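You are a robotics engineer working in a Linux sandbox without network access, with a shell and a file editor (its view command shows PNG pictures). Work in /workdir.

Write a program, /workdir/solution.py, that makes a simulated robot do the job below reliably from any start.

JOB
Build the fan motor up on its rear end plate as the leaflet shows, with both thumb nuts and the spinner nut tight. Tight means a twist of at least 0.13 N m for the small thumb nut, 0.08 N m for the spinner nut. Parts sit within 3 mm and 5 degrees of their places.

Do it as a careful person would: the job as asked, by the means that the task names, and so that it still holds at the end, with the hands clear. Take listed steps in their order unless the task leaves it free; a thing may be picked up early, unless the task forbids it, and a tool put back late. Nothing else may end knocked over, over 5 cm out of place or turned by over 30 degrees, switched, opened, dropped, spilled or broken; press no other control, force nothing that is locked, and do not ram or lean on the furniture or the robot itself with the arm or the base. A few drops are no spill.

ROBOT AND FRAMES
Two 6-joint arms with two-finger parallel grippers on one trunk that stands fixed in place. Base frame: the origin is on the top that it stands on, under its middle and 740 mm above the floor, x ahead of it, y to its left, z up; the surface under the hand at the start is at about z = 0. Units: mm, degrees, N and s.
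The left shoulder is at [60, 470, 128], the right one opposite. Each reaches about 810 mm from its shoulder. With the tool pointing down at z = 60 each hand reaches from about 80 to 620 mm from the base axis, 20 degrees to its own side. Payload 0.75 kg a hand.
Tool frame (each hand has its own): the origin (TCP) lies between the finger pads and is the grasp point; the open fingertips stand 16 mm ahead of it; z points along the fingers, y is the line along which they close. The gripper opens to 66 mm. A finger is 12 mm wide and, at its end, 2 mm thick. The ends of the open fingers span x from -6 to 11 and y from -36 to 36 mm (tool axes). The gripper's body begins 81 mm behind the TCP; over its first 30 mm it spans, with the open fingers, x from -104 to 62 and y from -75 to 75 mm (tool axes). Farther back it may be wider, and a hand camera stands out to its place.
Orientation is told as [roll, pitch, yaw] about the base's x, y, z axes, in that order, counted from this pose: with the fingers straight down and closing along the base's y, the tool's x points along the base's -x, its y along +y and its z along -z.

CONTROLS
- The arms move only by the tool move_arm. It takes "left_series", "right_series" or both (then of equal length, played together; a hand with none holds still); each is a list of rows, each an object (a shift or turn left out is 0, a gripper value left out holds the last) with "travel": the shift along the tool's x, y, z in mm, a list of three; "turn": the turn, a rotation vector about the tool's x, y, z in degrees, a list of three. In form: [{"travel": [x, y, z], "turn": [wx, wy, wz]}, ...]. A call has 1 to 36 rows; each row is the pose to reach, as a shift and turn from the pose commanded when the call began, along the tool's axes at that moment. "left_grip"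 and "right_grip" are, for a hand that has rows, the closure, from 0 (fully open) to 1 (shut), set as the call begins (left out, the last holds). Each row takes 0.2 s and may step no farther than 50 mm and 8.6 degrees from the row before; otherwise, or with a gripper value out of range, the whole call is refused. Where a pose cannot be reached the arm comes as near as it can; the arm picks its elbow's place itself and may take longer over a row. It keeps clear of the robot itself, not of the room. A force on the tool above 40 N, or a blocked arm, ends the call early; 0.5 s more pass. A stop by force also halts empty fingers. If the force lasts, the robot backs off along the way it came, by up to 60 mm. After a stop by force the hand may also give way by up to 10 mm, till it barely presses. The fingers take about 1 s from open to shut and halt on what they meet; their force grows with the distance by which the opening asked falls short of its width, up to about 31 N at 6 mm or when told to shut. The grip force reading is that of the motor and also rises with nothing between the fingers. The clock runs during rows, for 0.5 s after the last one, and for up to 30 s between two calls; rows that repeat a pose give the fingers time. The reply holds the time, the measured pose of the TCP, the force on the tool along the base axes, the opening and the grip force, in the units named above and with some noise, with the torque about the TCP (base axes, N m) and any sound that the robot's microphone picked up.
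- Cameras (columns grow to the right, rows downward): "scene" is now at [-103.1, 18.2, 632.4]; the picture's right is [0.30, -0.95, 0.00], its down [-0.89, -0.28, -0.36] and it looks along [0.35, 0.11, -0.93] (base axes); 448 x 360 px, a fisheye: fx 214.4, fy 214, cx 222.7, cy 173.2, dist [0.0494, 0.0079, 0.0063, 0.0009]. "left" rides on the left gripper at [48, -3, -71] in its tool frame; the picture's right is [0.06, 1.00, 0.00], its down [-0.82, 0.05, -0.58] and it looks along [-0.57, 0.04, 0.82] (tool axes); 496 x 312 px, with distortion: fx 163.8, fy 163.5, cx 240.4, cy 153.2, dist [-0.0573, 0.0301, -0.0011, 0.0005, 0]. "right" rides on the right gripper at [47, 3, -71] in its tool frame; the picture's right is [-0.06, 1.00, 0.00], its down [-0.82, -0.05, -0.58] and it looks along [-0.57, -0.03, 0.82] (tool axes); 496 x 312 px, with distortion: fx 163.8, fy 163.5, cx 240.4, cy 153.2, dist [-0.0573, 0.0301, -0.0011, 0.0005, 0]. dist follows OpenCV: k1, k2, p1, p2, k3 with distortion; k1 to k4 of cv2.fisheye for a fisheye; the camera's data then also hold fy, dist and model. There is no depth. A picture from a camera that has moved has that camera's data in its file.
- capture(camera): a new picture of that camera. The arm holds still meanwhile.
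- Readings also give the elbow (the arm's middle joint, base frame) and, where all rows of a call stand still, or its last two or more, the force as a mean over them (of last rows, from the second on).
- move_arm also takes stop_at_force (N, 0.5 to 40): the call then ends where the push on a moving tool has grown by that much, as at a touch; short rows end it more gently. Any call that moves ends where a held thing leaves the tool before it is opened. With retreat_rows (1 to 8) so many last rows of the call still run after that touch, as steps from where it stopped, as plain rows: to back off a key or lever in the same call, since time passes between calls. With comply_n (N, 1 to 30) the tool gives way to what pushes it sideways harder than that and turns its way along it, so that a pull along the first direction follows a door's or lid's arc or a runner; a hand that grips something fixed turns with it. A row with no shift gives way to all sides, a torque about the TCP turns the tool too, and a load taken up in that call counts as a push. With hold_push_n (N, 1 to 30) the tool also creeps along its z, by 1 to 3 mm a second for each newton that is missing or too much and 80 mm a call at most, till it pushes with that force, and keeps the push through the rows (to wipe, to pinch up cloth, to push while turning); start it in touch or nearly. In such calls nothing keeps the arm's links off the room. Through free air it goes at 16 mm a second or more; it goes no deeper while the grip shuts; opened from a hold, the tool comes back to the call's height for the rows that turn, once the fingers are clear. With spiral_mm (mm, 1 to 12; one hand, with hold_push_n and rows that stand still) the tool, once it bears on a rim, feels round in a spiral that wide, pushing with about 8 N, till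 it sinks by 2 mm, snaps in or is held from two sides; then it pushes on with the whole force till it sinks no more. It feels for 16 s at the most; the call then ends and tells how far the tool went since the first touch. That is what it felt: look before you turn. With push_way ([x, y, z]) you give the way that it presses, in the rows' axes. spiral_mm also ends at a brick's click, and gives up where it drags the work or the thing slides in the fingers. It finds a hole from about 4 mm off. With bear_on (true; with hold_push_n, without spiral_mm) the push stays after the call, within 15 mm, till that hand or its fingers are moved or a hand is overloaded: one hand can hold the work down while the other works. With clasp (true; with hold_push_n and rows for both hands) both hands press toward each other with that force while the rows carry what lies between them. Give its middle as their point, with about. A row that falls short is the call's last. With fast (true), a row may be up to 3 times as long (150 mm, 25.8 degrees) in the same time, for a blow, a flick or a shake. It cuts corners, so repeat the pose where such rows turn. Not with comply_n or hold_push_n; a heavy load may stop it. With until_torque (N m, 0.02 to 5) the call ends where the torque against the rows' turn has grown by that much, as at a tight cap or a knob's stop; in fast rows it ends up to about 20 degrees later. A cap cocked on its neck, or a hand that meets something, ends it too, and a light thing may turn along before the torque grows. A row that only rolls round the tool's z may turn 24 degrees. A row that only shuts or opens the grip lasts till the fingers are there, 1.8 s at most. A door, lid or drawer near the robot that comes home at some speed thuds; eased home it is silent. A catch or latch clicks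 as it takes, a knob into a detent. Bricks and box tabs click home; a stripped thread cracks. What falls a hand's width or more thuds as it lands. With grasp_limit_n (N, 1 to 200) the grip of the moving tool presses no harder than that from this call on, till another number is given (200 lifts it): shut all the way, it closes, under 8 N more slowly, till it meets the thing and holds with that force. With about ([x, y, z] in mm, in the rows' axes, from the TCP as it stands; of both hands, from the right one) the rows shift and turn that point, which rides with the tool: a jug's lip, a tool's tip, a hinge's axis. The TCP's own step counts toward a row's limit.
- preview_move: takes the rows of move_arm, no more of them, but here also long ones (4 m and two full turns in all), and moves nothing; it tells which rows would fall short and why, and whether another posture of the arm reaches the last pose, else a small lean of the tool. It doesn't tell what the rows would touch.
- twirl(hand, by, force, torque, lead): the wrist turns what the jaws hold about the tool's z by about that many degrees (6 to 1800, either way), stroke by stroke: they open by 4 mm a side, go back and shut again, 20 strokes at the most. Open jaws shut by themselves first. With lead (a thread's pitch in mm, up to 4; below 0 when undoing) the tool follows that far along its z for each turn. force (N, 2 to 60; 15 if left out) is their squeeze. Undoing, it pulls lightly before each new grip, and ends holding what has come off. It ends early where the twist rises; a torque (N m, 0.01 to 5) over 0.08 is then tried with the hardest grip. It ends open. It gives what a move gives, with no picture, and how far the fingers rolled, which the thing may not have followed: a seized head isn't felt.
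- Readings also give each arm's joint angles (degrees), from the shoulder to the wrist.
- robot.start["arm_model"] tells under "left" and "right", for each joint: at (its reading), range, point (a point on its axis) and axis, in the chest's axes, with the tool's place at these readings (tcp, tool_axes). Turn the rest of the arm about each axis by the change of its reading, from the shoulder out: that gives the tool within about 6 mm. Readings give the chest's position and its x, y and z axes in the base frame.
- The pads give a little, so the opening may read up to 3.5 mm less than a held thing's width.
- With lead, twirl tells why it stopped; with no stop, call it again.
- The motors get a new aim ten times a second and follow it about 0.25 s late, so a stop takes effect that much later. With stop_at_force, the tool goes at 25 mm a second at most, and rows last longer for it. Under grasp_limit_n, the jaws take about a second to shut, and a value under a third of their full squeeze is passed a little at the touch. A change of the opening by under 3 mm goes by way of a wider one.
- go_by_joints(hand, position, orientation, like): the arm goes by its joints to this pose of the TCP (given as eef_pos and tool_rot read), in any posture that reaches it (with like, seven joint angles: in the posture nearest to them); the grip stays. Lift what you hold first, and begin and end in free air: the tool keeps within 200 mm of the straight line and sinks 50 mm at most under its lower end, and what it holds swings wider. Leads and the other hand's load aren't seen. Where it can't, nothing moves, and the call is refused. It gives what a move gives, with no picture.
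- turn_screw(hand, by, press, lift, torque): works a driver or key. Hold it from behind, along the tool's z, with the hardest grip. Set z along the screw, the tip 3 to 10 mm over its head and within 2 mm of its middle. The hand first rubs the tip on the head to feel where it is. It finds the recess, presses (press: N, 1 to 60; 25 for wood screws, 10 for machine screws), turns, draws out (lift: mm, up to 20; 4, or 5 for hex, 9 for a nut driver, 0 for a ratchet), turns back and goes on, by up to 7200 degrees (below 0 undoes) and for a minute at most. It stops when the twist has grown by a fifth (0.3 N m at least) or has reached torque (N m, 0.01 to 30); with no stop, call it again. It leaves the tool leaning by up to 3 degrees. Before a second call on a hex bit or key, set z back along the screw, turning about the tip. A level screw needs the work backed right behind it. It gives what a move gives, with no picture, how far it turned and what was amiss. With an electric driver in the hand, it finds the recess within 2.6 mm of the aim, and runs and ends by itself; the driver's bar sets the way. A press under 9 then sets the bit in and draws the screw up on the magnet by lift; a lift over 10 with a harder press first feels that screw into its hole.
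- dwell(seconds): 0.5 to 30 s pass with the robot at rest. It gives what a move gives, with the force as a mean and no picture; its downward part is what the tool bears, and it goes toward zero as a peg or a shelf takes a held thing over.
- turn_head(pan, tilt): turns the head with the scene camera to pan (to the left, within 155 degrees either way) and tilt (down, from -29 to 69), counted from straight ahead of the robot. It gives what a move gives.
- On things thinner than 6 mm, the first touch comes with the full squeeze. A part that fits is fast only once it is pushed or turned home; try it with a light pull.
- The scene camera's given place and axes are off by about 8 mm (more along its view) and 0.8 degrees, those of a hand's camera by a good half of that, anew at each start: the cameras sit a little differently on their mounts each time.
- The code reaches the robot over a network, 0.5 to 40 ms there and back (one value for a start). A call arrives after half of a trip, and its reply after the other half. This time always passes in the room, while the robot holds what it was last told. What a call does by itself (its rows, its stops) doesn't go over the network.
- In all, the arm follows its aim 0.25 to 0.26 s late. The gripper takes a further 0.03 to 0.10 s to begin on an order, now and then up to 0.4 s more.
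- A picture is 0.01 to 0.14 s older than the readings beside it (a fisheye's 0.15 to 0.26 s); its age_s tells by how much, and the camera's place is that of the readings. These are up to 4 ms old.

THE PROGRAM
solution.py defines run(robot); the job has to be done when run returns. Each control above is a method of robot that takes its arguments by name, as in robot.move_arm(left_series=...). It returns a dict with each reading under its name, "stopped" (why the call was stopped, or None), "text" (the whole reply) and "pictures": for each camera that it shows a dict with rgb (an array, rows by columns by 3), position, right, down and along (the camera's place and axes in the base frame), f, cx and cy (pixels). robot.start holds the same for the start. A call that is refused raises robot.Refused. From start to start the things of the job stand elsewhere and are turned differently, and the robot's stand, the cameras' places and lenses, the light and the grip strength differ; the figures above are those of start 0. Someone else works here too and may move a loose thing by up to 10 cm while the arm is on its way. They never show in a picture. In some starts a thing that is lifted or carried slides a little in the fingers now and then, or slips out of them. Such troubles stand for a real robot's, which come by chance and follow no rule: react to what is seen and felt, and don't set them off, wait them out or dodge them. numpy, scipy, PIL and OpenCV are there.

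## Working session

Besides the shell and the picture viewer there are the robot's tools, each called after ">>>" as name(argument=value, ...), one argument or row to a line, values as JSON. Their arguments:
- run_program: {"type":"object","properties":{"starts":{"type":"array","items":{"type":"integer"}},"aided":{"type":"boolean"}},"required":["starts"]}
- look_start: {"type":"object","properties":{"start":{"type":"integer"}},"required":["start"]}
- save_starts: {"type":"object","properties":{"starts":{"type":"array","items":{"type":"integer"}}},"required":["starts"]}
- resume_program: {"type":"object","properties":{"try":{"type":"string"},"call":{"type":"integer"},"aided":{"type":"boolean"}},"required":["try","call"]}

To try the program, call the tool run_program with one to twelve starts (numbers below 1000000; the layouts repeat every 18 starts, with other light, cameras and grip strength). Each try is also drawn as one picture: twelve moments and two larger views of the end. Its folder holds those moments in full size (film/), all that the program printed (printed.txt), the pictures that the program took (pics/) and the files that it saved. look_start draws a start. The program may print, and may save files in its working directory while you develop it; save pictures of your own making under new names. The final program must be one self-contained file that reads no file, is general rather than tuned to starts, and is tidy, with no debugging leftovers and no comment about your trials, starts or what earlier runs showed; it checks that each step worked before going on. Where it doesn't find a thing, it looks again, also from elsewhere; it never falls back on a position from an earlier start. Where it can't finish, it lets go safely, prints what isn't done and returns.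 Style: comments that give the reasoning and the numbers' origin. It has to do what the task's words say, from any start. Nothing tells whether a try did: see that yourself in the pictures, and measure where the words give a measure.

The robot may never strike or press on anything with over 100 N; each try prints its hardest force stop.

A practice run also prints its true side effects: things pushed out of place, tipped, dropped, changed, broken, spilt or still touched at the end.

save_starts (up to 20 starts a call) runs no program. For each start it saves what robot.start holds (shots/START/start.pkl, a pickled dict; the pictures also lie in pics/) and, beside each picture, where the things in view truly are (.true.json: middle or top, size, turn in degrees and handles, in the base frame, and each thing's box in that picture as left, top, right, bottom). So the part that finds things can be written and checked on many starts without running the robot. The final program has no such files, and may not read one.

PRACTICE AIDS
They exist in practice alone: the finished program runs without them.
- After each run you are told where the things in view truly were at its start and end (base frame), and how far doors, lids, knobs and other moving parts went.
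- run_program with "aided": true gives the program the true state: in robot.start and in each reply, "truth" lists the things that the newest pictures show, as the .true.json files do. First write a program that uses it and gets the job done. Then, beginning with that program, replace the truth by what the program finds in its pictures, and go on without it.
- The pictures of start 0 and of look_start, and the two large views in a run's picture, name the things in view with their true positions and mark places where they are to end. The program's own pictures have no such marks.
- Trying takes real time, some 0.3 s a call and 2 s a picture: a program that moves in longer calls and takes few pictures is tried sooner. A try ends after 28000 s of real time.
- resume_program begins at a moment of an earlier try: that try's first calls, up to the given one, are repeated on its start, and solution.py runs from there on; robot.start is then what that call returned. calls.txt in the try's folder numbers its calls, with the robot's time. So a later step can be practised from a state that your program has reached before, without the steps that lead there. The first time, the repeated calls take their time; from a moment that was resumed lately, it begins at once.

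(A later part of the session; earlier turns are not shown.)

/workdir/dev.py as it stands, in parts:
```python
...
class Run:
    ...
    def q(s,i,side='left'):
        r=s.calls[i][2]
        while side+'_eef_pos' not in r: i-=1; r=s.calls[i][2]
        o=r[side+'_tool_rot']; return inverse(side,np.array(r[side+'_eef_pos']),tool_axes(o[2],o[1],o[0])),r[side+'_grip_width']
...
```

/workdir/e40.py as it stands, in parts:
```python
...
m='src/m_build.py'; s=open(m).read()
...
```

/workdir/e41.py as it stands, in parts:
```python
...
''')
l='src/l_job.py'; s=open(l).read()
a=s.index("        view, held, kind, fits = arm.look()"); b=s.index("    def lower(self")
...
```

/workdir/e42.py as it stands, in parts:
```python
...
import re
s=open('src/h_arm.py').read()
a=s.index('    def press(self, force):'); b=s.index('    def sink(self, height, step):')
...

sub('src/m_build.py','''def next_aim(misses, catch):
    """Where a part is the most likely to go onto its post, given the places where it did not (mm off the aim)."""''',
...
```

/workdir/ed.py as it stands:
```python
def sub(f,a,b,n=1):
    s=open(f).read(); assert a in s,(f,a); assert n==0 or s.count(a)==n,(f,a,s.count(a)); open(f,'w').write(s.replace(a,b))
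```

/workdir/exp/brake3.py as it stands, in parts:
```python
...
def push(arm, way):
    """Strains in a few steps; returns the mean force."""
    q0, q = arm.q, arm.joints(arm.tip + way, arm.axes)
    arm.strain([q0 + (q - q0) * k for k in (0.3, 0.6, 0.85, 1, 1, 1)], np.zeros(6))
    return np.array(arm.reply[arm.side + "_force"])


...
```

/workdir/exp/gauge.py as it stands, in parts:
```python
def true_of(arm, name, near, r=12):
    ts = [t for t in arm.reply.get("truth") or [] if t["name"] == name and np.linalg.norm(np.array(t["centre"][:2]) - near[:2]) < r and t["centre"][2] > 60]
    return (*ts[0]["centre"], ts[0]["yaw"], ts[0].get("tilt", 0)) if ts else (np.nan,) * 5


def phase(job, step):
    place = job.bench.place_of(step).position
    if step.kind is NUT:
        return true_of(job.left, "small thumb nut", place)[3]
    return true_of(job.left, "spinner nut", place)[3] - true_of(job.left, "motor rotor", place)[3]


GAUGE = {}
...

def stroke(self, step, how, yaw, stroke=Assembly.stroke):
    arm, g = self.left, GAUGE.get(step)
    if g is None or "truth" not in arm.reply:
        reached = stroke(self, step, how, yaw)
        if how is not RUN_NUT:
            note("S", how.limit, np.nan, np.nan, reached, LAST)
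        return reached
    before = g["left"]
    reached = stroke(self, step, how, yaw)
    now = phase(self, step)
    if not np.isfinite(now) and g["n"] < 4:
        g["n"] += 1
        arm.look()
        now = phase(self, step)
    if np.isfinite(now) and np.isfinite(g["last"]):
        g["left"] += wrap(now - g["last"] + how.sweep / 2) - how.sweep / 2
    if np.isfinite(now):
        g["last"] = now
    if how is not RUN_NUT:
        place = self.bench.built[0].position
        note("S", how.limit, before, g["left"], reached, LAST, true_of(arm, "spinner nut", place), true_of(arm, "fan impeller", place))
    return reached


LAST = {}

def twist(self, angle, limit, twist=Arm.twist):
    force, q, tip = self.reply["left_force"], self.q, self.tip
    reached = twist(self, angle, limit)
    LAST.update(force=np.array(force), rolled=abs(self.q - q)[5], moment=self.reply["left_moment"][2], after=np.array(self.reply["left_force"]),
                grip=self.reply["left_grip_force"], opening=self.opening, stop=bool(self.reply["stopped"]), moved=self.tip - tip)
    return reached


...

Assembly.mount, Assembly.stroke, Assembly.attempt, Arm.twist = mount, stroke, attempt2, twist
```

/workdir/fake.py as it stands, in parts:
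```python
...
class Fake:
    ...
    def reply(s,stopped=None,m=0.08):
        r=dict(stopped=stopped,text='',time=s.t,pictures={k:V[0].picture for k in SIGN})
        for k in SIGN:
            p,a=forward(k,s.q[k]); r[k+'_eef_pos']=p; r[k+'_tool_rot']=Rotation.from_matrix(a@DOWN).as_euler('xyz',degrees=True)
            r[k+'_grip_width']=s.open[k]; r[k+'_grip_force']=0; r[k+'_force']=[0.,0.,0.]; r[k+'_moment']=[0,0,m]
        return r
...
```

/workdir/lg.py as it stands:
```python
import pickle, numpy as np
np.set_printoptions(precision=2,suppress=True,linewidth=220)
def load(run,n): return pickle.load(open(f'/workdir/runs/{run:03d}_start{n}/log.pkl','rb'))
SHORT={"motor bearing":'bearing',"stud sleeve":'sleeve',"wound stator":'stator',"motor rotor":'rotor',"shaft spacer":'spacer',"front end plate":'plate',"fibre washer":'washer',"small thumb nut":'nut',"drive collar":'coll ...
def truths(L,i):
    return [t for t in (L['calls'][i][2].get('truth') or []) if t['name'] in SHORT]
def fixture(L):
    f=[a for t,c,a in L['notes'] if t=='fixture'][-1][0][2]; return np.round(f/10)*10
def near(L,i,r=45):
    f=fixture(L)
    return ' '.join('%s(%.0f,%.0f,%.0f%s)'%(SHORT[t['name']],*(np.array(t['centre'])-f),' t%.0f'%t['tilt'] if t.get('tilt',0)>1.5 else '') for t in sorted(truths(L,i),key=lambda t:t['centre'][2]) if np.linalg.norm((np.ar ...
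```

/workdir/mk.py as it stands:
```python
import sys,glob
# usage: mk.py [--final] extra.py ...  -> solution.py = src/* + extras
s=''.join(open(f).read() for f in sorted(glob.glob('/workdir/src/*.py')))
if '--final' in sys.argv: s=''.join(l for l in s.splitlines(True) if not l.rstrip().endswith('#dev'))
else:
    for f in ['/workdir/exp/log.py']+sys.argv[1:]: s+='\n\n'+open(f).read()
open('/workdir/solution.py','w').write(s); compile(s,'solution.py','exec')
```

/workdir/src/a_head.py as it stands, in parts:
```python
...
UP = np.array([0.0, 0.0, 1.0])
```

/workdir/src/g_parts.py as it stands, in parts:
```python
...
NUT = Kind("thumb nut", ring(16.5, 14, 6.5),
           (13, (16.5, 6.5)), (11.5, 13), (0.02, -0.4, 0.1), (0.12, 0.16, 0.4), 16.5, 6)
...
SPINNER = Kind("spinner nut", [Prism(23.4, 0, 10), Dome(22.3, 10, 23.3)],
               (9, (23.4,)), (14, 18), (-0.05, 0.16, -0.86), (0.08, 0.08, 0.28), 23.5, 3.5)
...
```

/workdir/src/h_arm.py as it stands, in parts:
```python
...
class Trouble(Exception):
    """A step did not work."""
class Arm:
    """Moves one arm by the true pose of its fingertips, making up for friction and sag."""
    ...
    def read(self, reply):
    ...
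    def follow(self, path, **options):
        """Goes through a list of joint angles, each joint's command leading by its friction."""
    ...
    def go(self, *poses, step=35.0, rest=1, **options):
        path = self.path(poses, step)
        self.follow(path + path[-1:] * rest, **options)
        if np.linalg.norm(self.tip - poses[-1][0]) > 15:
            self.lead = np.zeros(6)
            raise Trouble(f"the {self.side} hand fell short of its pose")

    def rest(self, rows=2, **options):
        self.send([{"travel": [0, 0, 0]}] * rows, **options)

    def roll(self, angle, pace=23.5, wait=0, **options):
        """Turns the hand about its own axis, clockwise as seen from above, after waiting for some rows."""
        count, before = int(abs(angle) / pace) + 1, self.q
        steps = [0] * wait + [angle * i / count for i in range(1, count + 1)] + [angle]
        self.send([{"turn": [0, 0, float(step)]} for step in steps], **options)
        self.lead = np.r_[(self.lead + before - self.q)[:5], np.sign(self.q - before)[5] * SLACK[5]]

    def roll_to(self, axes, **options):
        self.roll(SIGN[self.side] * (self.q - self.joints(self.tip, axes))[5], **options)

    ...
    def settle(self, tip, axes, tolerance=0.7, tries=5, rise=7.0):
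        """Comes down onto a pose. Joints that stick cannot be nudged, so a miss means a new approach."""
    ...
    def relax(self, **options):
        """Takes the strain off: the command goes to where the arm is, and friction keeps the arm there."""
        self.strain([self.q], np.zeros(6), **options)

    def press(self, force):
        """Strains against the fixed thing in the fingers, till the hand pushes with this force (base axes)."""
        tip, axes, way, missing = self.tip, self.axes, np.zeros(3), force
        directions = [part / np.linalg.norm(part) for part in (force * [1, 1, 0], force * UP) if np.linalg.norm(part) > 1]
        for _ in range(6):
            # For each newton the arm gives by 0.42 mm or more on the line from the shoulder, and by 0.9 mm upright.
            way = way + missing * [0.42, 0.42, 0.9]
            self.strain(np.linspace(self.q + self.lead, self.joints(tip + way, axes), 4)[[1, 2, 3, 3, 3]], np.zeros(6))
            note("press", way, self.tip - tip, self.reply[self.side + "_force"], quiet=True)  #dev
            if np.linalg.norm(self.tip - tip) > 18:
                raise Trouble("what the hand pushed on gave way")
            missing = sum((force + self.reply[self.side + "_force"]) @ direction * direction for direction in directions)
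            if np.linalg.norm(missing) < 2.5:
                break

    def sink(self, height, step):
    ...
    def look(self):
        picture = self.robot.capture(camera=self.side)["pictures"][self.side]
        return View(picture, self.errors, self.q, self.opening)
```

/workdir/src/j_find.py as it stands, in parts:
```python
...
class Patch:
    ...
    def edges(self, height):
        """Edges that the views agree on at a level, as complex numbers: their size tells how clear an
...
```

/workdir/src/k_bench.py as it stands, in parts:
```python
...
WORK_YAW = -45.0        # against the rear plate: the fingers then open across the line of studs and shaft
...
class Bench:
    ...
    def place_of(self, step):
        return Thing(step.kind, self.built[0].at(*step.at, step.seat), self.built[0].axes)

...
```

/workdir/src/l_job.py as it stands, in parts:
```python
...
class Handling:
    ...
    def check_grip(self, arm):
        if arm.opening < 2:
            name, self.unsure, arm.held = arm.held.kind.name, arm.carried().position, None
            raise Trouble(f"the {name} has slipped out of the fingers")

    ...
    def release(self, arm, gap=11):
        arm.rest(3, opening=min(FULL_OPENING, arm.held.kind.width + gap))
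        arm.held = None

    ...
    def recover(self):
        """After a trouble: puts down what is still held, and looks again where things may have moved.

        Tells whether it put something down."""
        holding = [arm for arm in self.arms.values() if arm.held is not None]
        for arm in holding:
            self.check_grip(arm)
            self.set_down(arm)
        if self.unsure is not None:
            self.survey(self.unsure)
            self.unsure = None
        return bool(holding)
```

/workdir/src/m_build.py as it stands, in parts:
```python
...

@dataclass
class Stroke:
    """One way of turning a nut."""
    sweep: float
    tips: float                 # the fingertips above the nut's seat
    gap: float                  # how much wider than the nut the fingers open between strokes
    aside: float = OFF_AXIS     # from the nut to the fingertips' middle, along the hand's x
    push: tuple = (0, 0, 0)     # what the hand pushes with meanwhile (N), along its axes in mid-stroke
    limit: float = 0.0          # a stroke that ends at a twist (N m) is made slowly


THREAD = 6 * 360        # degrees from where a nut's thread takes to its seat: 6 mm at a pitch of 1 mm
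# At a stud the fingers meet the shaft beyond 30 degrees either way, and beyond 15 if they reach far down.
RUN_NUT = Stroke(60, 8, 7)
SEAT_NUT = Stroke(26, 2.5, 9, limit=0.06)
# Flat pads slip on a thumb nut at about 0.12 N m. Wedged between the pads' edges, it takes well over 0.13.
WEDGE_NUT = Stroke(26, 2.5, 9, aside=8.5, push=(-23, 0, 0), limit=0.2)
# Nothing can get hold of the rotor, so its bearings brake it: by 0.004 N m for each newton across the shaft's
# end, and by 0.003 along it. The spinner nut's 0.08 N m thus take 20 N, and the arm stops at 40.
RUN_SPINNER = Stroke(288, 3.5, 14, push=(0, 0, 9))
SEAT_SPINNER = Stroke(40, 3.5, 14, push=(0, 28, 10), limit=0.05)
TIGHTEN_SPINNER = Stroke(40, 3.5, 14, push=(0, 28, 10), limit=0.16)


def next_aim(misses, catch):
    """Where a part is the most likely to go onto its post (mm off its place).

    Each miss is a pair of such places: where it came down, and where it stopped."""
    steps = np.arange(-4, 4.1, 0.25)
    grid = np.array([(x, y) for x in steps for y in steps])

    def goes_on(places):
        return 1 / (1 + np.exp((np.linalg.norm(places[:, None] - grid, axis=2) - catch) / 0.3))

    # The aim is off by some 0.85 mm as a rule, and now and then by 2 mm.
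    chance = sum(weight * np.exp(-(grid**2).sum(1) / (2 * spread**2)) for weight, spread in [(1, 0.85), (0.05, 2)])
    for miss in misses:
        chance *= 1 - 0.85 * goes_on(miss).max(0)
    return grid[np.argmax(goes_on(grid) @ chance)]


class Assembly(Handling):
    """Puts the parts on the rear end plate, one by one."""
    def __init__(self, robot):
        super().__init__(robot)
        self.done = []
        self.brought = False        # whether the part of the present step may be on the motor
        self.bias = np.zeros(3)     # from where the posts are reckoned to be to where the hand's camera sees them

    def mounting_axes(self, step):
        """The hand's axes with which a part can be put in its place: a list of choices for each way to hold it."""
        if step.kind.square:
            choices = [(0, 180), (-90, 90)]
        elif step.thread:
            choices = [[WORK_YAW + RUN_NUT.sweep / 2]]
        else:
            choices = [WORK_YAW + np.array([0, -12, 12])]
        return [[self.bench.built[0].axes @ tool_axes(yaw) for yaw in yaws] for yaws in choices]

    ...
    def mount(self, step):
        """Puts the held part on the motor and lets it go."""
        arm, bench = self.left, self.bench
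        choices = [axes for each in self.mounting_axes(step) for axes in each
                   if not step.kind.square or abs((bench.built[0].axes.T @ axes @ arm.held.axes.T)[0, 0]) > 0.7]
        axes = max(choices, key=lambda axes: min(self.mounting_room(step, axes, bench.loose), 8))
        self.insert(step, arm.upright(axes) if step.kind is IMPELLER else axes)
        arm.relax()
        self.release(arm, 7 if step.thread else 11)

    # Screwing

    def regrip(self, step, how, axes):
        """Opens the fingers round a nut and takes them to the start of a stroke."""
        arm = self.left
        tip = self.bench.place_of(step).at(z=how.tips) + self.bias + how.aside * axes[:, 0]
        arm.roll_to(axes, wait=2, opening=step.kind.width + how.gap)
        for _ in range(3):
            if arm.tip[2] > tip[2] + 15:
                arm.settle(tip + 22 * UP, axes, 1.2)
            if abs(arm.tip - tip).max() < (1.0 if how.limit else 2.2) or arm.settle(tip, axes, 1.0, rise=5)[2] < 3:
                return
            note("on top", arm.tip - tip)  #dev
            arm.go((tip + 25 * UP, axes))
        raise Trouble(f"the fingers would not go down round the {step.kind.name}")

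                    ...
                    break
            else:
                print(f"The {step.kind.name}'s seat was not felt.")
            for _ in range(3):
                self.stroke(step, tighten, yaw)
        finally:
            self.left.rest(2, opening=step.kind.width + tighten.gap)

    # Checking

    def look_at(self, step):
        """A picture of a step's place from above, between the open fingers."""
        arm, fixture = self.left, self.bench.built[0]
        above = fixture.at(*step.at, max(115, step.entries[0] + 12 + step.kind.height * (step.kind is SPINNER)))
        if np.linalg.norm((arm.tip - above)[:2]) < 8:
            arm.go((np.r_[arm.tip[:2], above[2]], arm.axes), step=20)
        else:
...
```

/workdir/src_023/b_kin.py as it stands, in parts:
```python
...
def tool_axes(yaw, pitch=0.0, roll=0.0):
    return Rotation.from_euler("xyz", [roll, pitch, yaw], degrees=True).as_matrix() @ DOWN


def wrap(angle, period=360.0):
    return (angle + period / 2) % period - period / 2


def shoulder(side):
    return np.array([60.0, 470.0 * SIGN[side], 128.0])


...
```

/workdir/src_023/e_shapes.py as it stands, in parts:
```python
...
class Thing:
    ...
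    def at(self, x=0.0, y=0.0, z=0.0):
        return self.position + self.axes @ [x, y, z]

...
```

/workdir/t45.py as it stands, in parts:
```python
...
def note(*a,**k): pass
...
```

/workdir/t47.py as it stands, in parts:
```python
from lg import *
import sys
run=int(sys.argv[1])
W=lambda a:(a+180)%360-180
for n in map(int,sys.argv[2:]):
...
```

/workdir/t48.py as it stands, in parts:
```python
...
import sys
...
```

```bash
cd /workdir && cat > e43.py <<'E'
from ed import sub
sub('src/h_arm.py','''        for _ in range(6):
            # For each newton''','''        for _ in range(6):
            if np.linalg.norm(missing) < 2.5:
                break
            # For each newton''')
sub('src/h_arm.py','''for direction in directions)
            if np.linalg.norm(missing) < 2.5:
                break
''','''for direction in directions)
''')
sub('src/l_job.py','''        for arm in holding:
            self.check_grip(arm)
''','''        for arm in holding:
            arm.rest(3)     # fingers that have lost their part take a second to shut
            self.check_grip(arm)
''')
s=open('src/m_build.py').read()
a=s.index('THREAD = 6 * 360'); b=s.index('def next_aim(')
s=s[:a]+'''@dataclass
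class Screwing:
    """The strokes that run a nut down, feel for its seat, tighten it, and prove it tight."""
    run: Stroke
    seat: Stroke
    tighten: Stroke
    prove: Stroke


THREAD = 6 * 360        # degrees from where a nut's thread takes to its seat: 6 mm at a pitch of 1 mm
SCREWING = {
    # At a stud the fingers meet the shaft beyond 30 degrees either way, and beyond 15 if they reach far down.
    # Flat pads slip on a thumb nut at about 0.12 N m. Wedged between the pads' edges, it takes 0.2 and more.
    NUT: Screwing(run=Stroke(60, 8, 7),
                  seat=Stroke(26, 2.5, 9, limit=0.05),
                  tighten=Stroke(26, 2.5, 9, aside=8.5, push=(-23, 0, 0), limit=0.2),
                  prove=Stroke(26, 2.5, 9, aside=8.5, push=(-23, 0, 0), limit=0.14)),
    # Nothing can get hold of the rotor, so its bearings brake it: by about 0.003 N m for each newton across the
    # shaft's end, and by half as much again in a quick stroke. The push stays clear of the arm's stop at 40 N.
    SPINNER: Screwing(run=Stroke(288, 3.5, 14, push=(0, 0, 9)),
                      seat=Stroke(40, 3.5, 14, push=(0, 28, 10), limit=0.05),
                      tighten=Stroke(46, 3.5, 14, push=(0, 31, 8)),
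                      prove=Stroke(24, 3.5, 14, push=(0, 28, 10), limit=0.08))}


'''+s[b:]
a=s.index('    def regrip(self'); b=s.index('    # Checking')
s=s[:a]+'''    def regrip(self, step, how, yaw, nearer=0.0):
        """Opens the fingers round a nut and takes them to the start of a stroke that has this yaw in its middle."""
        arm, axes = self.left, tool_axes(yaw + how.sweep / 2)
        tip = self.bench.place_of(step).at(z=how.tips) + self.bias + (how.aside - nearer) * axes[:, 0]
        tolerance = 2.2 if how is SCREWING[step.kind].run else 1.0
        arm.roll_to(axes, wait=2, opening=step.kind.width + how.gap)
        for _ in range(3):
            if arm.tip[2] > tip[2] + 15:
                arm.settle(tip + 22 * UP, axes, 1.2)
            if abs(arm.tip - tip).max() < tolerance or arm.settle(tip, axes, 1.0, rise=5)[2] < 3:
                return
            note("on top", arm.tip - tip)  #dev
            arm.go((tip + 25 * UP, axes))
        raise Trouble(f"the fingers would not go down round the {step.kind.name}")

    def flick(self, step, how, yaw):
        """A stroke for a nut that runs freely: the fingers shut on it and turn in one move."""
        self.regrip(step, how, yaw)
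        self.left.roll(how.sweep, pace=21, wait=2, opening=step.kind.width - 8)
        if self.left.opening < step.kind.width - 7:
            raise Trouble(f"the {step.kind.name} is not between the fingers")

    def stroke(self, step, how, yaw):
        """Grips a nut anew, pushes on it and turns it. Tells whether the twist reached its limit."""
        arm, width = self.left, step.kind.width
        # Pads that shut too far have met the nut too near their edges.
        for nearer in (0, 1.5, 3):
            self.regrip(step, how, yaw, nearer)
            arm.rest(1, opening=0)
            if abs(arm.opening - width) < 3:
                break
        else:
            raise Trouble(f"the {step.kind.name} is not between the fingers")
        start = arm.q
        try:
            arm.press(tool_axes(yaw) @ how.push)
            return arm.twist(how.sweep, how.limit)
        finally:
            arm.relax()
            # The rotor has play in its bearings, and is put upright again.
            if how.push[1] and arm.opening > width - 3:
                arm.follow([np.r_[start[:5], arm.q[5]]] * 3)
            arm.rest(2, opening=width + how.gap)

    def fasten(self, step):
        """Runs a nut down its thread till its seat is felt, and makes it tight."""
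        how = SCREWING[step.kind]
        if step.kind is NUT:
            run, run_yaw = self.flick, self.bench.built[0].yaw() + WORK_YAW
            yaw = run_yaw
        else:
            # The wrist's range centres on the line from the shoulder, and only along that line can the arm push hard.
            x, y, _ = self.bench.built[0].position - shoulder("left")
            run, run_yaw = self.stroke, np.degrees(np.arctan2(y, x))
            yaw = run_yaw + 90
        try:
            # After a trouble the nut may be seated already. A run too long does no harm: at the seat the fingers
            # slip, or the rotor turns along.
            for goal in [0] * (self.turned > 0) + [THREAD - 60, THREAD + 300, THREAD + 660]:
                while self.turned < goal:
                    self.turned += how.run.sweep
                    run(step, how.run, run_yaw)
                if any(self.stroke(step, how.seat, yaw) for _ in range(2)):
                    break
            for _ in range(3):
                for _ in range(2):
                    self.stroke(step, how.tighten, yaw)
                if any(self.stroke(step, how.prove, yaw) for _ in range(2)):
                    return
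            print(f"The {step.kind.name} could not be proved tight.")
        finally:
            self.left.rest(2, opening=step.kind.width + how.tighten.gap)

'''+s[b:]
s=s.replace('WORK_YAW + RUN_NUT.sweep / 2','WORK_YAW + SCREWING[NUT].run.sweep / 2')
s=s.replace('''        self.bias = np.zeros(3) ''','''        self.turned = 0             # degrees by which the nut put on last has been run down
        self.bias = np.zeros(3) ''')
s=s.replace('''        self.release(arm, 7 if step.thread else 11)
''','''        self.release(arm, 7 if step.thread else 11)
        self.turned = 0
''')
open('src/m_build.py','w').write(s)

s=open('exp/gauge.py').read()
a=s.index('def stroke('); b=s.index('LAST = {}')
s=s[:a]+'''def gauged(stroke, quiet):
    def wrapped(self, step, how, yaw):
        arm, g, reached = self.left, GAUGE.get(step), None
        if g is None or "truth" not in arm.reply:
            reached = stroke(self, step, how, yaw)
            if not quiet:
                note("S", how.limit, np.nan, np.nan, reached, LAST)
            return reached
        before = g["left"]
        try:
            reached = stroke(self, step, how, yaw)
        finally:
            now = phase(self, step)
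            if not np.isfinite(now) and g["n"] < 4:
                g["n"] += 1
                arm.look()
                now = phase(self, step)
            if np.isfinite(now) and np.isfinite(g["last"]):
                g["left"] += wrap(now - g["last"] + how.sweep / 2) - how.sweep / 2
            if np.isfinite(now):
                g["last"] = now
        if not quiet:
            place = self.bench.built[0].position
            note("S", how.limit or (0.001 if how.sweep < 50 else 0), before, g["left"], reached, LAST, true_of(arm, "spinner nut", place), true_of(arm, "fan impeller", place))
        return reached
    return wrapped


'''+s[b:]
s=s.replace('Assembly.mount, Assembly.stroke, Assembly.attempt, Arm.twist = mount, stroke, attempt2, twist','Assembly.mount, Assembly.attempt, Arm.twist = mount, attempt2, twist\nAssembly.stroke, Assembly.flick = gauged(Assembly.stroke, False), gauged(Assembly.flick, True)')
open('exp/gauge.py','w').write(s)
open('exp/spin2.py','w').write('''def fasten4(self, step, fasten=Assembly.fasten):
    fasten(self, step)
    if step.kind is SPINNER and self.left.reply["left_grip_force"] < 100 and LAST["grip"] < 27:
        x, y, _ = self.bench.built[0].position - shoulder("left")
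        for _ in range(2):
            self.stroke(step, Stroke(24, 3.5, 14, aside=9.0, push=(-31, 0, 8)), np.degrees(np.arctan2(y, x)))


Assembly.fasten = fasten4
''')
E
PYTHONPATH=/workdir python e43.py && cat exp/gauge.py exp/spin2.py > exp/both.py; (python fake2.py 2 both.py 2>&1 | tail -12) & (python fake.py 13 2>&1 | tail -8); wait; grep " S " /tmp/fake2/log.txt | cut -c1-40 | tr '\n' '|'
```

```text
The thumb nut could not be proved tight.
The thumb nut could not be proved tight.
13 time 1607 calls 1246 cpu 36 near: {('thumb nut', 'tug', 'left'): -0.8, ('spinner nut', 'tug', 'left'): -0.7, ('spinner nut', 'press', 'left'): -2.9} odd: {}
The thumb nut could not be proved tight.
The thumb nut could not be proved tight.
2 time 1692 calls 1308 cpu 42 near: {('sleeve', 'seen', 'left'): -0.4, ('stator', 'seen', 'left'): -2.9, ('thumb nut', 'tug', 'left'): -0.7, ('thumb nut', 'S', 'left'): -0.7, ('spinner nut', 'tug', 'left'): -1.2, ('spinner nut', 'press', 'left'): -2.9, ('spinner nut', 'S', 'left'): -1.9} odd: {}
711 836s S 0.05 nan nan True force:[0. 0|721 851s S 0.20 nan nan False force:[-12|729 863s S 0.20 nan nan False force:[-12|737 875s S 0.14 nan nan False force:[-12|745 886s S 0.14 nan nan False force:[-12|753 898s S 0.20 nan nan False force:[-12|761 909s S 0.20 nan nan False force:[-12|769 921s S 0.14 nan nan False force:[-12|777 933s S 0.14 nan nan False force:[-12|785 944s S 0.20 nan nan False force:[-12|793 956s S 0.20 nan nan False force:[-12|801 967s S 0.14 nan nan False force:[-12|809 979s S 0.14 nan nan False force:[-12|943 1184s S 0.05 nan nan True force:[0. |953 1200s S 0.20 nan nan False force:[-1|961 1211s S 0.20 nan nan False force:[-1|969 1223s S 0.14 nan nan False force:[-1|977 1234s S 0.14 nan nan False force:[-1|985 1246s S 0.20 nan nan False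 force:[-1|993 1258s S 0.20 nan nan False force:[-1|1001 1269s S 0.14 nan nan False force:[-|1009 1281s S 0.14 nan nan False force:[-|1017 1292s S 0.20 nan nan False force:[-|1025 1304s S 0.20 nan nan False force:[-|1033 1316s S 0.14 nan nan False force:[-|1041 1327s S 0.14 nan nan False force:[-|1194 1514s S 0.00 nan nan False force:[-|1202 1528s S 0.00 nan nan False force:[-|1210 1542s S 0.00 nan nan False force:[-|1218 1557s S 0.00 nan nan False force:[-|1226 1571s S 0.00 nan nan False force:[-|1234 1586s S 0.00 nan nan False force:[-|1242 1600s S 0.00 nan nan False force:[-|1250 1614s S 0.00 nan nan False force:[-|1259 1630s S 0.05 nan nan True force:[ 1|1269 1643s S 0.00 nan nan False force:[ |1277 1652s S 0.00 nan nan False force:[ |1285 1663s S 0.08 nan nan True force:[ 1|1295 1676s S 0.00 nan nan False force:[-|1303 1685s S 0.00 nan nan False force:[-|
```

```bash
cd /workdir && python mk.py exp/gauge.py exp/spin2.py
```

```text
(no output)
```

>>> run_program(
  starts=[17,6,37,40,45,49,50,39],
  aided=true,
)

```text
start 17: the program ran to its end; ended at 1810 s after 1244 calls; force stops 0; side effects: none; picture: runs/031_start17/film.png
truly, at the start (base frame, mm): motor bearing middle [225.0, 133.0, 21.0], turned -69.0 degrees; motor bearing middle [205.0, 183.0, 21.0], turned -69.0 degrees; stud sleeve middle [148.0, 172.0, 8.0], turned -28.0 degrees; stud sleeve middle [440.0, 87.0, 8.0], turned 171.0 degrees; stud sleeve middle [291.0, 9.0, 8.0], turned 9.0 degrees; stud sleeve middle [256.0, 295.0, 8.0], turned -125.0 degrees; wound stator middle [178.0, 327.0, 18.0], turned -128.0 degrees; motor rotor middle [297.0, 215.0, 64.0], turned -175.0 degrees; shaft spacer middle [254.0, 363.0, 7.0], turned 112.0 degrees; front end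 plate middle [394.0, 294.0, 24.0], turned 21.0 degrees; drive collar middle [145.0, 107.0, 5.0], turned -7.0 degrees; fan impeller middle [389.0, -126.0, 11.0], turned -78.0 degrees; small thumb nut middle [255.0, 9.0, 7.0], turned 172.0 degrees; spinner nut middle [140.0, -111.0, 12.0], turned 105.0 degrees; narrow wedge middle [297.0, -646.0, 26.0], turned -90.0 degrees; stator leaflet middle [559.0, -490.0, 133.0], turned -90.0 degrees
truly, at the end (base frame, mm): stud sleeve middle [333.0, 57.0, 38.0], turned 55.0 degrees; stud sleeve middle [333.0, 56.0, 74.0], turned -50.0 degrees; wound stator middle [310.0, 80.0, 56.0], turned -90.0 degrees; motor rotor middle [310.0, 80.0, 85.0], turned -154.0 degrees; shaft spacer middle [310.0, 80.0, 73.0], turned -145.0 degrees; front end plate middle [310.0, 80.0, 86.0], turned 90.0 degrees; fibre washer middle [333.0, 57.0, 88.0], turned -139.0 degrees; fan impeller middle [310.0, 80.0, 130.0], turned 4.0 degrees; small thumb nut middle [333.0, 57.0, 96.0], turned -131.0 degrees; spinner nut middle [310.0, 80.0, 153.0], turned -172.0 degrees; wide wedge middle [261.0, -334.0, 26.0], turned -90.0 degrees; wide wedge middle [297.0, -334.0, 26.0], turned -90.0 degrees; wide wedge middle [333.0, -334.0, 26.0], turned -90.0 degrees; wide wedge middle [261.0, -296.0, 26.0], turned -90.0 degrees; wide wedge middle [297.0, -296.0, 26.0], turned -90.0 degrees; wide wedge middle [333.0, -296.0, 26.0], turned -90.0 degrees

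start 6: the program ran to its end; ended at 2512 s after 1669 calls; force stops 0; side effects: none; picture: runs/031_start6/film.png
truly, at the start (base frame, mm): motor bearing middle [213.0, 39.0, 21.0], turned -97.0 degrees; motor bearing middle [219.0, 92.0, 21.0], turned -97.0 degrees; stud sleeve middle [195.0, -46.0, 8.0], turned -32.0 degrees; stud sleeve middle [367.0, 74.0, 8.0], turned 15.0 degrees; stud sleeve middle [218.0, 198.0, 8.0], turned 127.0 degrees; wound stator middle [319.0, 254.0, 18.0], turned 161.0 degrees; motor rotor middle [365.0, -1.0, 64.0], turned -67.0 degrees; shaft spacer middle [241.0, 294.0, 7.0], turned 65.0 degrees; front end plate middle [174.0, -77.0, 19.0], turned -159.0 degrees; fibre washer middle [428.0, 220.0, 18.0], turned -90.0 degrees; fibre washer middle [392.0, 220.0, 18.0], turned -90.0 degrees; drive collar middle [176.0, -184.0, 5.0], turned 67.0 degrees; fan impeller middle [389.0, -131.0, 11.0], turned -95.0 degrees; small thumb nut middle [172.0, -92.0, 7.0], turned -78.0 degrees; spinner nut middle [525.0, -217.0, 12.0], turned 7.0 degrees; rotor block middle [275.0, -95.0, 13.0], turned -90.0 degrees
truly, at the end (base frame, mm): stud sleeve middle [334.0, 7.0, 38.0], turned -46.0 degrees; stud sleeve middle [333.0, 7.0, 74.0], turned 141.0 degrees; wound stator middle [310.0, 30.0, 56.0], turned 90.0 degrees; motor rotor middle [310.0, 30.0, 85.0], turned 78.0 degrees; front end plate middle [310.0, 30.0, 86.0], turned -90.0 degrees; fibre washer middle [333.0, 7.0, 88.0], turned -140.0 degrees; fan impeller middle [310.0, 30.0, 130.0], turned 75.0 degrees; small thumb nut middle [333.0, 7.0, 96.0], turned 52.0 degrees; spinner nut middle [310.0, 30.0, 153.0], turned -69.0 degrees; wide wedge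 middle [261.0, -384.0, 26.0], turned -90.0 degrees; wide wedge middle [297.0, -384.0, 26.0], turned -90.0 degrees; wide wedge middle [261.0, -346.0, 26.0], turned -90.0 degrees; wide wedge middle [333.0, -384.0, 26.0], turned -90.0 degrees; wide wedge middle [297.0, -346.0, 26.0], turned -90.0 degrees; wide wedge middle [369.0, -384.0, 26.0], turned -90.0 degrees; wide wedge block middle [315.0, -365.0, 9.0], turned -90.0 degrees
Trying again, as stopped in row 23 (left hand): the held thing left the tool; the commanded pose is now the measured one.
Trying again, as the front end plate has slipped out of the fingers.
Trying again, as stopped in row 7 (left hand): the held thing left the tool; the commanded pose is now the measured one.
Trying again, as the front end plate has slipped out of the fingers.

start 37: the program ran to its end; ended at 2015 s after 1362 calls; force stops 0; side effects: none; picture: runs/031_start37/film.png
truly, at the start (base frame, mm): motor bearing middle [256.0, 190.0, 21.0], turned -78.0 degrees; motor bearing middle [246.0, 243.0, 21.0], turned -78.0 degrees; stud sleeve middle [293.0, -113.0, 8.0], turned 32.0 degrees; stud sleeve middle [303.0, 238.0, 8.0], turned -110.0 degrees; stud sleeve middle [171.0, -12.0, 8.0], turned 135.0 degrees; stud sleeve middle [403.0, 63.0, 8.0], turned -2.0 degrees; wound stator middle [233.0, 408.0, 18.0], turned 82.0 degrees; motor rotor middle [172.0, 173.0, 64.0], turned -126.0 degrees; shaft spacer middle [460.0, 46.0, 7.0], turned 66.0 degrees; front end plate middle [244.0, 116.0, 9.0], turned -172.0 degrees; fibre washer middle [418.0, 292.0, 18.0], turned -118.0 degrees; drive collar middle [182.0, -146.0, 5.0], turned 83.0 degrees; fan impeller middle [392.0, -91.0, 11.0], turned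 106.0 degrees; small thumb nut middle [236.0, 23.0, 7.0], turned 53.0 degrees; small thumb nut middle [218.0, -117.0, 7.0], turned -163.0 degrees; spinner nut middle [113.0, -5.0, 12.0], turned -34.0 degrees
truly, at the end (base frame, mm): stud sleeve middle [287.0, 103.0, 38.0], turned -65.0 degrees; stud sleeve middle [333.0, 57.0, 74.0], turned 180.0 degrees; stud sleeve middle [333.0, 57.0, 38.0], turned -16.0 degrees; wound stator middle [310.0, 80.0, 56.0], turned 90.0 degrees; shaft spacer middle [310.0, 80.0, 73.0], turned -62.0 degrees; front end plate middle [310.0, 80.0, 86.0], turned 90.0 degrees; fibre washer middle [333.0, 57.0, 88.0], turned -137.0 degrees; fan impeller middle [310.0, 81.0, 130.0], turned -128.0 degrees; small thumb nut middle [333.0, 57.0, 96.0], turned 125.0 degrees; spinner nut middle [310.0, 80.0, 153.0], turned 148.0 degrees; wide wedge middle [261.0, -334.0, 26.0], turned -90.0 degrees; wide wedge middle [297.0, -334.0, 26.0], turned -90.0 degrees; wide wedge middle [333.0, -334.0, 26.0], turned -90.0 degrees; wide wedge middle [261.0, -296.0, 26.0], turned -90.0 degrees; wide wedge middle [297.0, -296.0, 26.0], turned -90.0 degrees; wide wedge middle [333.0, -296.0, 26.0], turned -90.0 degrees

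start 40: the program ran to its end; ended at 2197 s after 1462 calls; force stops 0; side effects: none; picture: runs/031_start40/film.png
truly, at the start (base frame, mm): motor bearing middle [269.0, 239.0, 21.0], turned -103.0 degrees; motor bearing middle [281.0, 292.0, 21.0], turned -103.0 degrees; stud sleeve middle [326.0, 187.0, 8.0], turned 74.0 degrees; stud sleeve middle [341.0, 278.0, 8.0], turned 139.0 degrees; stud sleeve middle [272.0, 167.0, 8.0], turned 2.0 degrees; wound stator middle [215.0, 112.0, 18.0], turned 167.0 degrees; motor rotor middle [102.0, 52.0, 64.0], turned -39.0 degrees; shaft spacer middle [212.0, 253.0, 7.0], turned 17.0 degrees; front end plate middle [420.0, 116.0, 10.0], turned -83.0 degrees; fibre washer middle [433.0, 253.0, 18.0], turned -92.0 degrees; fibre washer middle [397.0, 254.0, 18.0], turned -92.0 degrees; fan impeller middle [404.0, -61.0, 11.0], turned 105.0 degrees; small thumb nut middle [299.0, -170.0, 7.0], turned -2.0 degrees; small thumb nut middle [262.0, -165.0, 7.0], turned -44.0 degrees; spinner nut middle [206.0, 45.0, 12.0], turned -7.0 degrees; bearing rest middle [275.0, 265.0, 9.0], turned -103.0 degrees
truly, at the end (base frame, mm): stud sleeve middle [287.0, 103.0, 38.0], turned -30.0 degrees; stud sleeve middle [333.0, 56.0, 74.0], turned 140.0 degrees; stud sleeve middle [333.0, 57.0, 38.0], turned 77.0 degrees; wound stator middle [310.0, 80.0, 56.0], turned 90.0 degrees; shaft spacer middle [310.0, 80.0, 73.0], turned 140.0 degrees; front end plate middle [310.0, 80.0, 86.0], turned -90.0 degrees; fan impeller middle [310.0, 80.0, 130.0], turned 123.0 degrees; small thumb nut middle [333.0, 57.0, 96.0], turned 54.0 degrees; spinner nut middle [310.0, 80.0, 153.0], turned 180.0 degrees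; wide wedge middle [261.0, -334.0, 26.0], turned -90.0 degrees; wide wedge middle [297.0, -334.0, 26.0], turned -90.0 degrees; wide wedge middle [261.0, -296.0, 26.0], turned -90.0 degrees; wide wedge middle [297.0, -296.0, 26.0], turned -90.0 degrees; wide wedge middle [333.0, -296.0, 26.0], turned -90.0 degrees; wide wedge block middle [315.0, -315.0, 9.0], turned -90.0 degrees; bearing rest middle [275.0, 265.0, 9.0], turned -103.0 degrees

start 45: the program ran to its end; ended at 2067 s after 1403 calls; force stops 0; side effects: none; picture: runs/031_start45/film.png
truly, at the start (base frame, mm): motor bearing middle [337.0, 159.0, 21.0], turned -93.0 degrees; motor bearing middle [339.0, 213.0, 21.0], turned -93.0 degrees; stud sleeve middle [194.0, 53.0, 8.0], turned 18.0 degrees; stud sleeve middle [239.0, 246.0, 8.0], turned 147.0 degrees; stud sleeve middle [278.0, 263.0, 8.0], turned 122.0 degrees; wound stator middle [139.0, 130.0, 18.0], turned 169.0 degrees; motor rotor middle [246.0, 88.0, 64.0], turned -133.0 degrees; shaft spacer middle [363.0, 60.0, 7.0], turned -114.0 degrees; front end plate middle [442.0, 264.0, 23.0], turned 113.0 degrees; fan impeller middle [389.0, -45.0, 11.0], turned -89.0 degrees; small thumb nut middle [246.0, 157.0, 7.0], turned 146.0 degrees; small thumb nut middle [460.0, 90.0, 7.0], turned -58.0 degrees; spinner nut middle [147.0, -191.0, 12.0], turned -163.0 degrees; bearing rest middle [338.0, 186.0, 9.0], turned -93.0 degrees; parts rest middle [441.0, 232.0, 9.0], turned -90.0 degrees; wide wedge middle [333.0, -296.0, 26.0], turned -90.0 degrees
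truly, at the end (base frame, mm): stud sleeve middle [333.0, 58.0, 38.0], turned 94.0 degrees; stud sleeve middle [287.0, 103.0, 74.0], turned -24.0 degrees; stud sleeve middle [287.0, 103.0, 38.0], turned 162.0 degrees; stud sleeve middle [333.0, 57.0, 74.0], turned 153.0 degrees; wound stator middle [310.0, 80.0, 56.0], turned -90.0 degrees; motor rotor middle [310.0, 80.0, 85.0], turned -17.0 degrees; shaft spacer middle [310.0, 80.0, 73.0], turned 119.0 degrees; front end plate middle [310.0, 80.0, 86.0], turned 90.0 degrees; fan impeller middle [309.0, 80.0, 130.0], turned 45.0 degrees; small thumb nut middle [333.0, 57.0, 96.0], turned 130.0 degrees; small thumb nut middle [287.0, 103.0, 96.0], turned -48.0 degrees; spinner nut middle [310.0, 80.0, 153.0], turned -5.0 degrees; wide wedge middle [261.0, -334.0, 26.0], turned -90.0 degrees; wide wedge middle [297.0, -334.0, 26.0], turned -90.0 degrees; wide wedge middle [261.0, -296.0, 26.0], turned -90.0 degrees; wide wedge middle [333.0, -334.0, 26.0], turned -90.0 degrees
Trying again, as a red spacer was not where it had been.

start 49: the program ran to its end; ended at 2059 s after 1362 calls; force stops 0; side effects: none; picture: runs/031_start49/film.png
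truly, at the start (base frame, mm): motor bearing middle [276.0, 199.0, 21.0], turned -67.0 degrees; motor bearing middle [255.0, 249.0, 21.0], turned -67.0 degrees; stud sleeve middle [211.0, 6.0, 8.0], turned -15.0 degrees; stud sleeve middle [377.0, 52.0, 8.0], turned 34.0 degrees; wound stator middle [108.0, 101.0, 18.0], turned -44.0 degrees; motor rotor middle [151.0, -335.0, 64.0], turned -1.0 degrees; front end plate middle [361.0, 333.0, 5.0], turned 178.0 degrees; fibre washer middle [381.0, 222.0, 18.0], turned -94.0 degrees; fibre washer middle [345.0, 224.0, 18.0], turned -94.0 degrees; drive collar middle [329.0, -24.0, 5.0], turned -171.0 degrees; fan impeller middle [335.0, -125.0, 11.0], turned -84.0 degrees; small thumb nut middle [229.0, -168.0, 7.0], turned -162.0 degrees; spinner nut middle [346.0, -277.0, 12.0], turned 178.0 degrees; rotor block middle [225.0, -95.0, 13.0], turned -90.0 degrees; bearing rest middle [266.0, 224.0, 9.0], turned -67.0 degrees; parts rest middle [360.0, 173.0, 9.0], turned -94.0 degrees
truly, at the end (base frame, mm): stud sleeve middle [283.0, 8.0, 74.0], turned 136.0 degrees; stud sleeve middle [283.0, 7.0, 38.0], turned 52.0 degrees; wound stator middle [260.0, 30.0, 56.0], turned -90.0 degrees; motor rotor middle [260.0, 31.0, 85.0], turned 97.0 degrees; shaft spacer middle [260.0, 31.0, 73.0], turned 25.0 degrees; front end plate middle [260.0, 31.0, 86.0], turned -90.0 degrees; fibre washer middle [283.0, 8.0, 88.0], turned -136.0 degrees; fan impeller middle [260.0, 31.0, 130.0], turned 30.0 degrees; small thumb nut middle [283.0, 7.0, 96.0], turned -88.0 degrees; small thumb nut middle [237.0, 53.0, 96.0], turned -137.0 degrees; spinner nut middle [260.0, 31.0, 153.0], turned -98.0 degrees; wide wedge middle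 [247.0, -384.0, 26.0], turned -90.0 degrees; wide wedge middle [283.0, -384.0, 26.0], turned -90.0 degrees; wide wedge middle [247.0, -346.0, 26.0], turned -90.0 degrees; wide wedge middle [319.0, -384.0, 26.0], turned -90.0 degrees; wide wedge middle [283.0, -346.0, 26.0], turned -90.0 degrees
Trying again, as stopped in row 4 (right hand): the held thing left the tool; the commanded pose is now the measured one.
Trying again, as the sleeve has slipped out of the fingers.
Trying again, as stopped in row 12 (left hand): the held thing left the tool; the commanded pose is now the measured one.
Trying again, as the thumb nut has slipped out of the fingers.

start 50: the program ran to its end; ended at 2269 s after 1539 calls; force stops 0; side effects: none; picture: runs/031_start50/film.png
truly, at the start (base frame, mm): stud sleeve middle [433.0, 300.0, 8.0], turned -93.0 degrees; stud sleeve middle [268.0, 235.0, 8.0], turned 143.0 degrees; wound stator middle [283.0, 322.0, 18.0], turned -153.0 degrees; motor rotor middle [210.0, 69.0, 64.0], turned -62.0 degrees; front end plate middle [342.0, 150.0, 9.0], turned -65.0 degrees; fibre washer middle [363.0, 105.0, 18.0], turned -64.0 degrees; fibre washer middle [331.0, 89.0, 18.0], turned -64.0 degrees; drive collar middle [263.0, 139.0, 5.0], turned -147.0 degrees; fan impeller middle [336.0, -139.0, 11.0], turned -87.0 degrees; small thumb nut middle [280.0, -42.0, 7.0], turned -4.0 degrees; spinner nut middle [194.0, -3.0, 12.0], turned 96.0 degrees; stator leaflet middle [509.0, -540.0, 133.0], turned -90.0 degrees; wide wedge middle [211.0, -384.0, 26.0], turned -90.0 degrees; wide wedge block middle [265.0, -365.0, 9.0], turned -90.0 degrees; wide wedge middle [211.0, -346.0, 26.0], turned -90.0 degrees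; bearing rest middle [183.0, 159.0, 9.0], turned -84.0 degrees
truly, at the end (base frame, mm): stud sleeve middle [283.0, 7.0, 38.0], turned -168.0 degrees; stud sleeve middle [283.0, 7.0, 74.0], turned -38.0 degrees; wound stator middle [260.0, 30.0, 56.0], turned -90.0 degrees; motor rotor middle [260.0, 30.0, 85.0], turned 20.0 degrees; shaft spacer middle [260.0, 31.0, 73.0], turned -150.0 degrees; front end plate middle [260.0, 30.0, 86.0], turned -90.0 degrees; fibre washer middle [283.0, 7.0, 88.0], turned -137.0 degrees; fan impeller middle [260.0, 31.0, 130.0], turned -17.0 degrees; small thumb nut middle [283.0, 7.0, 96.0], turned 79.0 degrees; spinner nut middle [260.0, 30.0, 153.0], turned -62.0 degrees; wide wedge middle [247.0, -384.0, 26.0], turned -90.0 degrees; wide wedge middle [283.0, -384.0, 26.0], turned -90.0 degrees; wide wedge middle [247.0, -346.0, 26.0], turned -90.0 degrees; wide wedge middle [319.0, -384.0, 26.0], turned -90.0 degrees; wide wedge middle [283.0, -346.0, 26.0], turned -90.0 degrees; wide wedge middle [211.0, -346.0, 26.0], turned -90.0 degrees
Trying again, as a sleeve was not where it had been.
The spinner nut could not be proved tight.

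start 39: the program ran to its end; ended at 1619 s after 1132 calls; force stops 0; side effects: none; picture: runs/031_start39/film.png
truly, at the start (base frame, mm): motor bearing middle [279.0, 294.0, 21.0], turned -83.0 degrees; motor bearing middle [273.0, 347.0, 21.0], turned -83.0 degrees; stud sleeve middle [345.0, 324.0, 8.0], turned -4.0 degrees; stud sleeve middle [160.0, 104.0, 8.0], turned -137.0 degrees; stud sleeve middle [199.0, 96.0, 8.0], turned 70.0 degrees; wound stator middle [72.0, 290.0, 18.0], turned -102.0 degrees; motor rotor middle [232.0, 188.0, 64.0], turned 148.0 degrees; shaft spacer middle [358.0, 97.0, 7.0], turned -143.0 degrees; front end plate middle [221.0, 481.0, 5.0], turned -143.0 degrees; fan impeller middle [382.0, 9.0, 11.0], turned -92.0 degrees; small thumb nut middle [384.0, -94.0, 7.0], turned -49.0 degrees; small thumb nut middle [248.0, -23.0, 7.0], turned 155.0 degrees; spinner nut middle [176.0, -14.0, 12.0], turned 102.0 degrees; bearing rest middle [276.0, 321.0, 9.0], turned -83.0 degrees; parts rest middle [428.0, 302.0, 9.0], turned -79.0 degrees; stator leaflet middle [559.0, -390.0, 133.0], turned -90.0 degrees
truly, at the end (base frame, mm): stud sleeve middle [333.0, 157.0, 38.0], turned 115.0 degrees; wound stator middle [310.0, 180.0, 56.0], turned -90.0 degrees; front end plate middle [310.0, 180.0, 86.0], turned 90.0 degrees; fan impeller middle [310.0, 181.0, 130.0], turned -42.0 degrees; small thumb nut middle [287.0, 203.0, 96.0], turned 26.0 degrees; spinner nut middle [310.0, 180.0, 153.0], turned -150.0 degrees; narrow wedge middle [297.0, -546.0, 26.0], turned -90.0 degrees; bearing rest middle [276.0, 321.0, 9.0], turned -83.0 degrees; wide wedge middle [261.0, -234.0, 26.0], turned -90.0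 degrees; wide wedge middle [297.0, -234.0, 26.0], turned -90.0 degrees; wide wedge middle [333.0, -234.0, 26.0], turned -90.0 degrees; wide wedge middle [369.0, -234.0, 26.0], turned -90.0 degrees; wide wedge middle [261.0, -196.0, 26.0], turned -90.0 degrees; wide wedge middle [297.0, -196.0, 26.0], turned -90.0 degrees; wide wedge block middle [315.0, -215.0, 9.0], turned -90.0 degrees; wide wedge middle [333.0, -196.0, 26.0], turned -90.0 degrees
```

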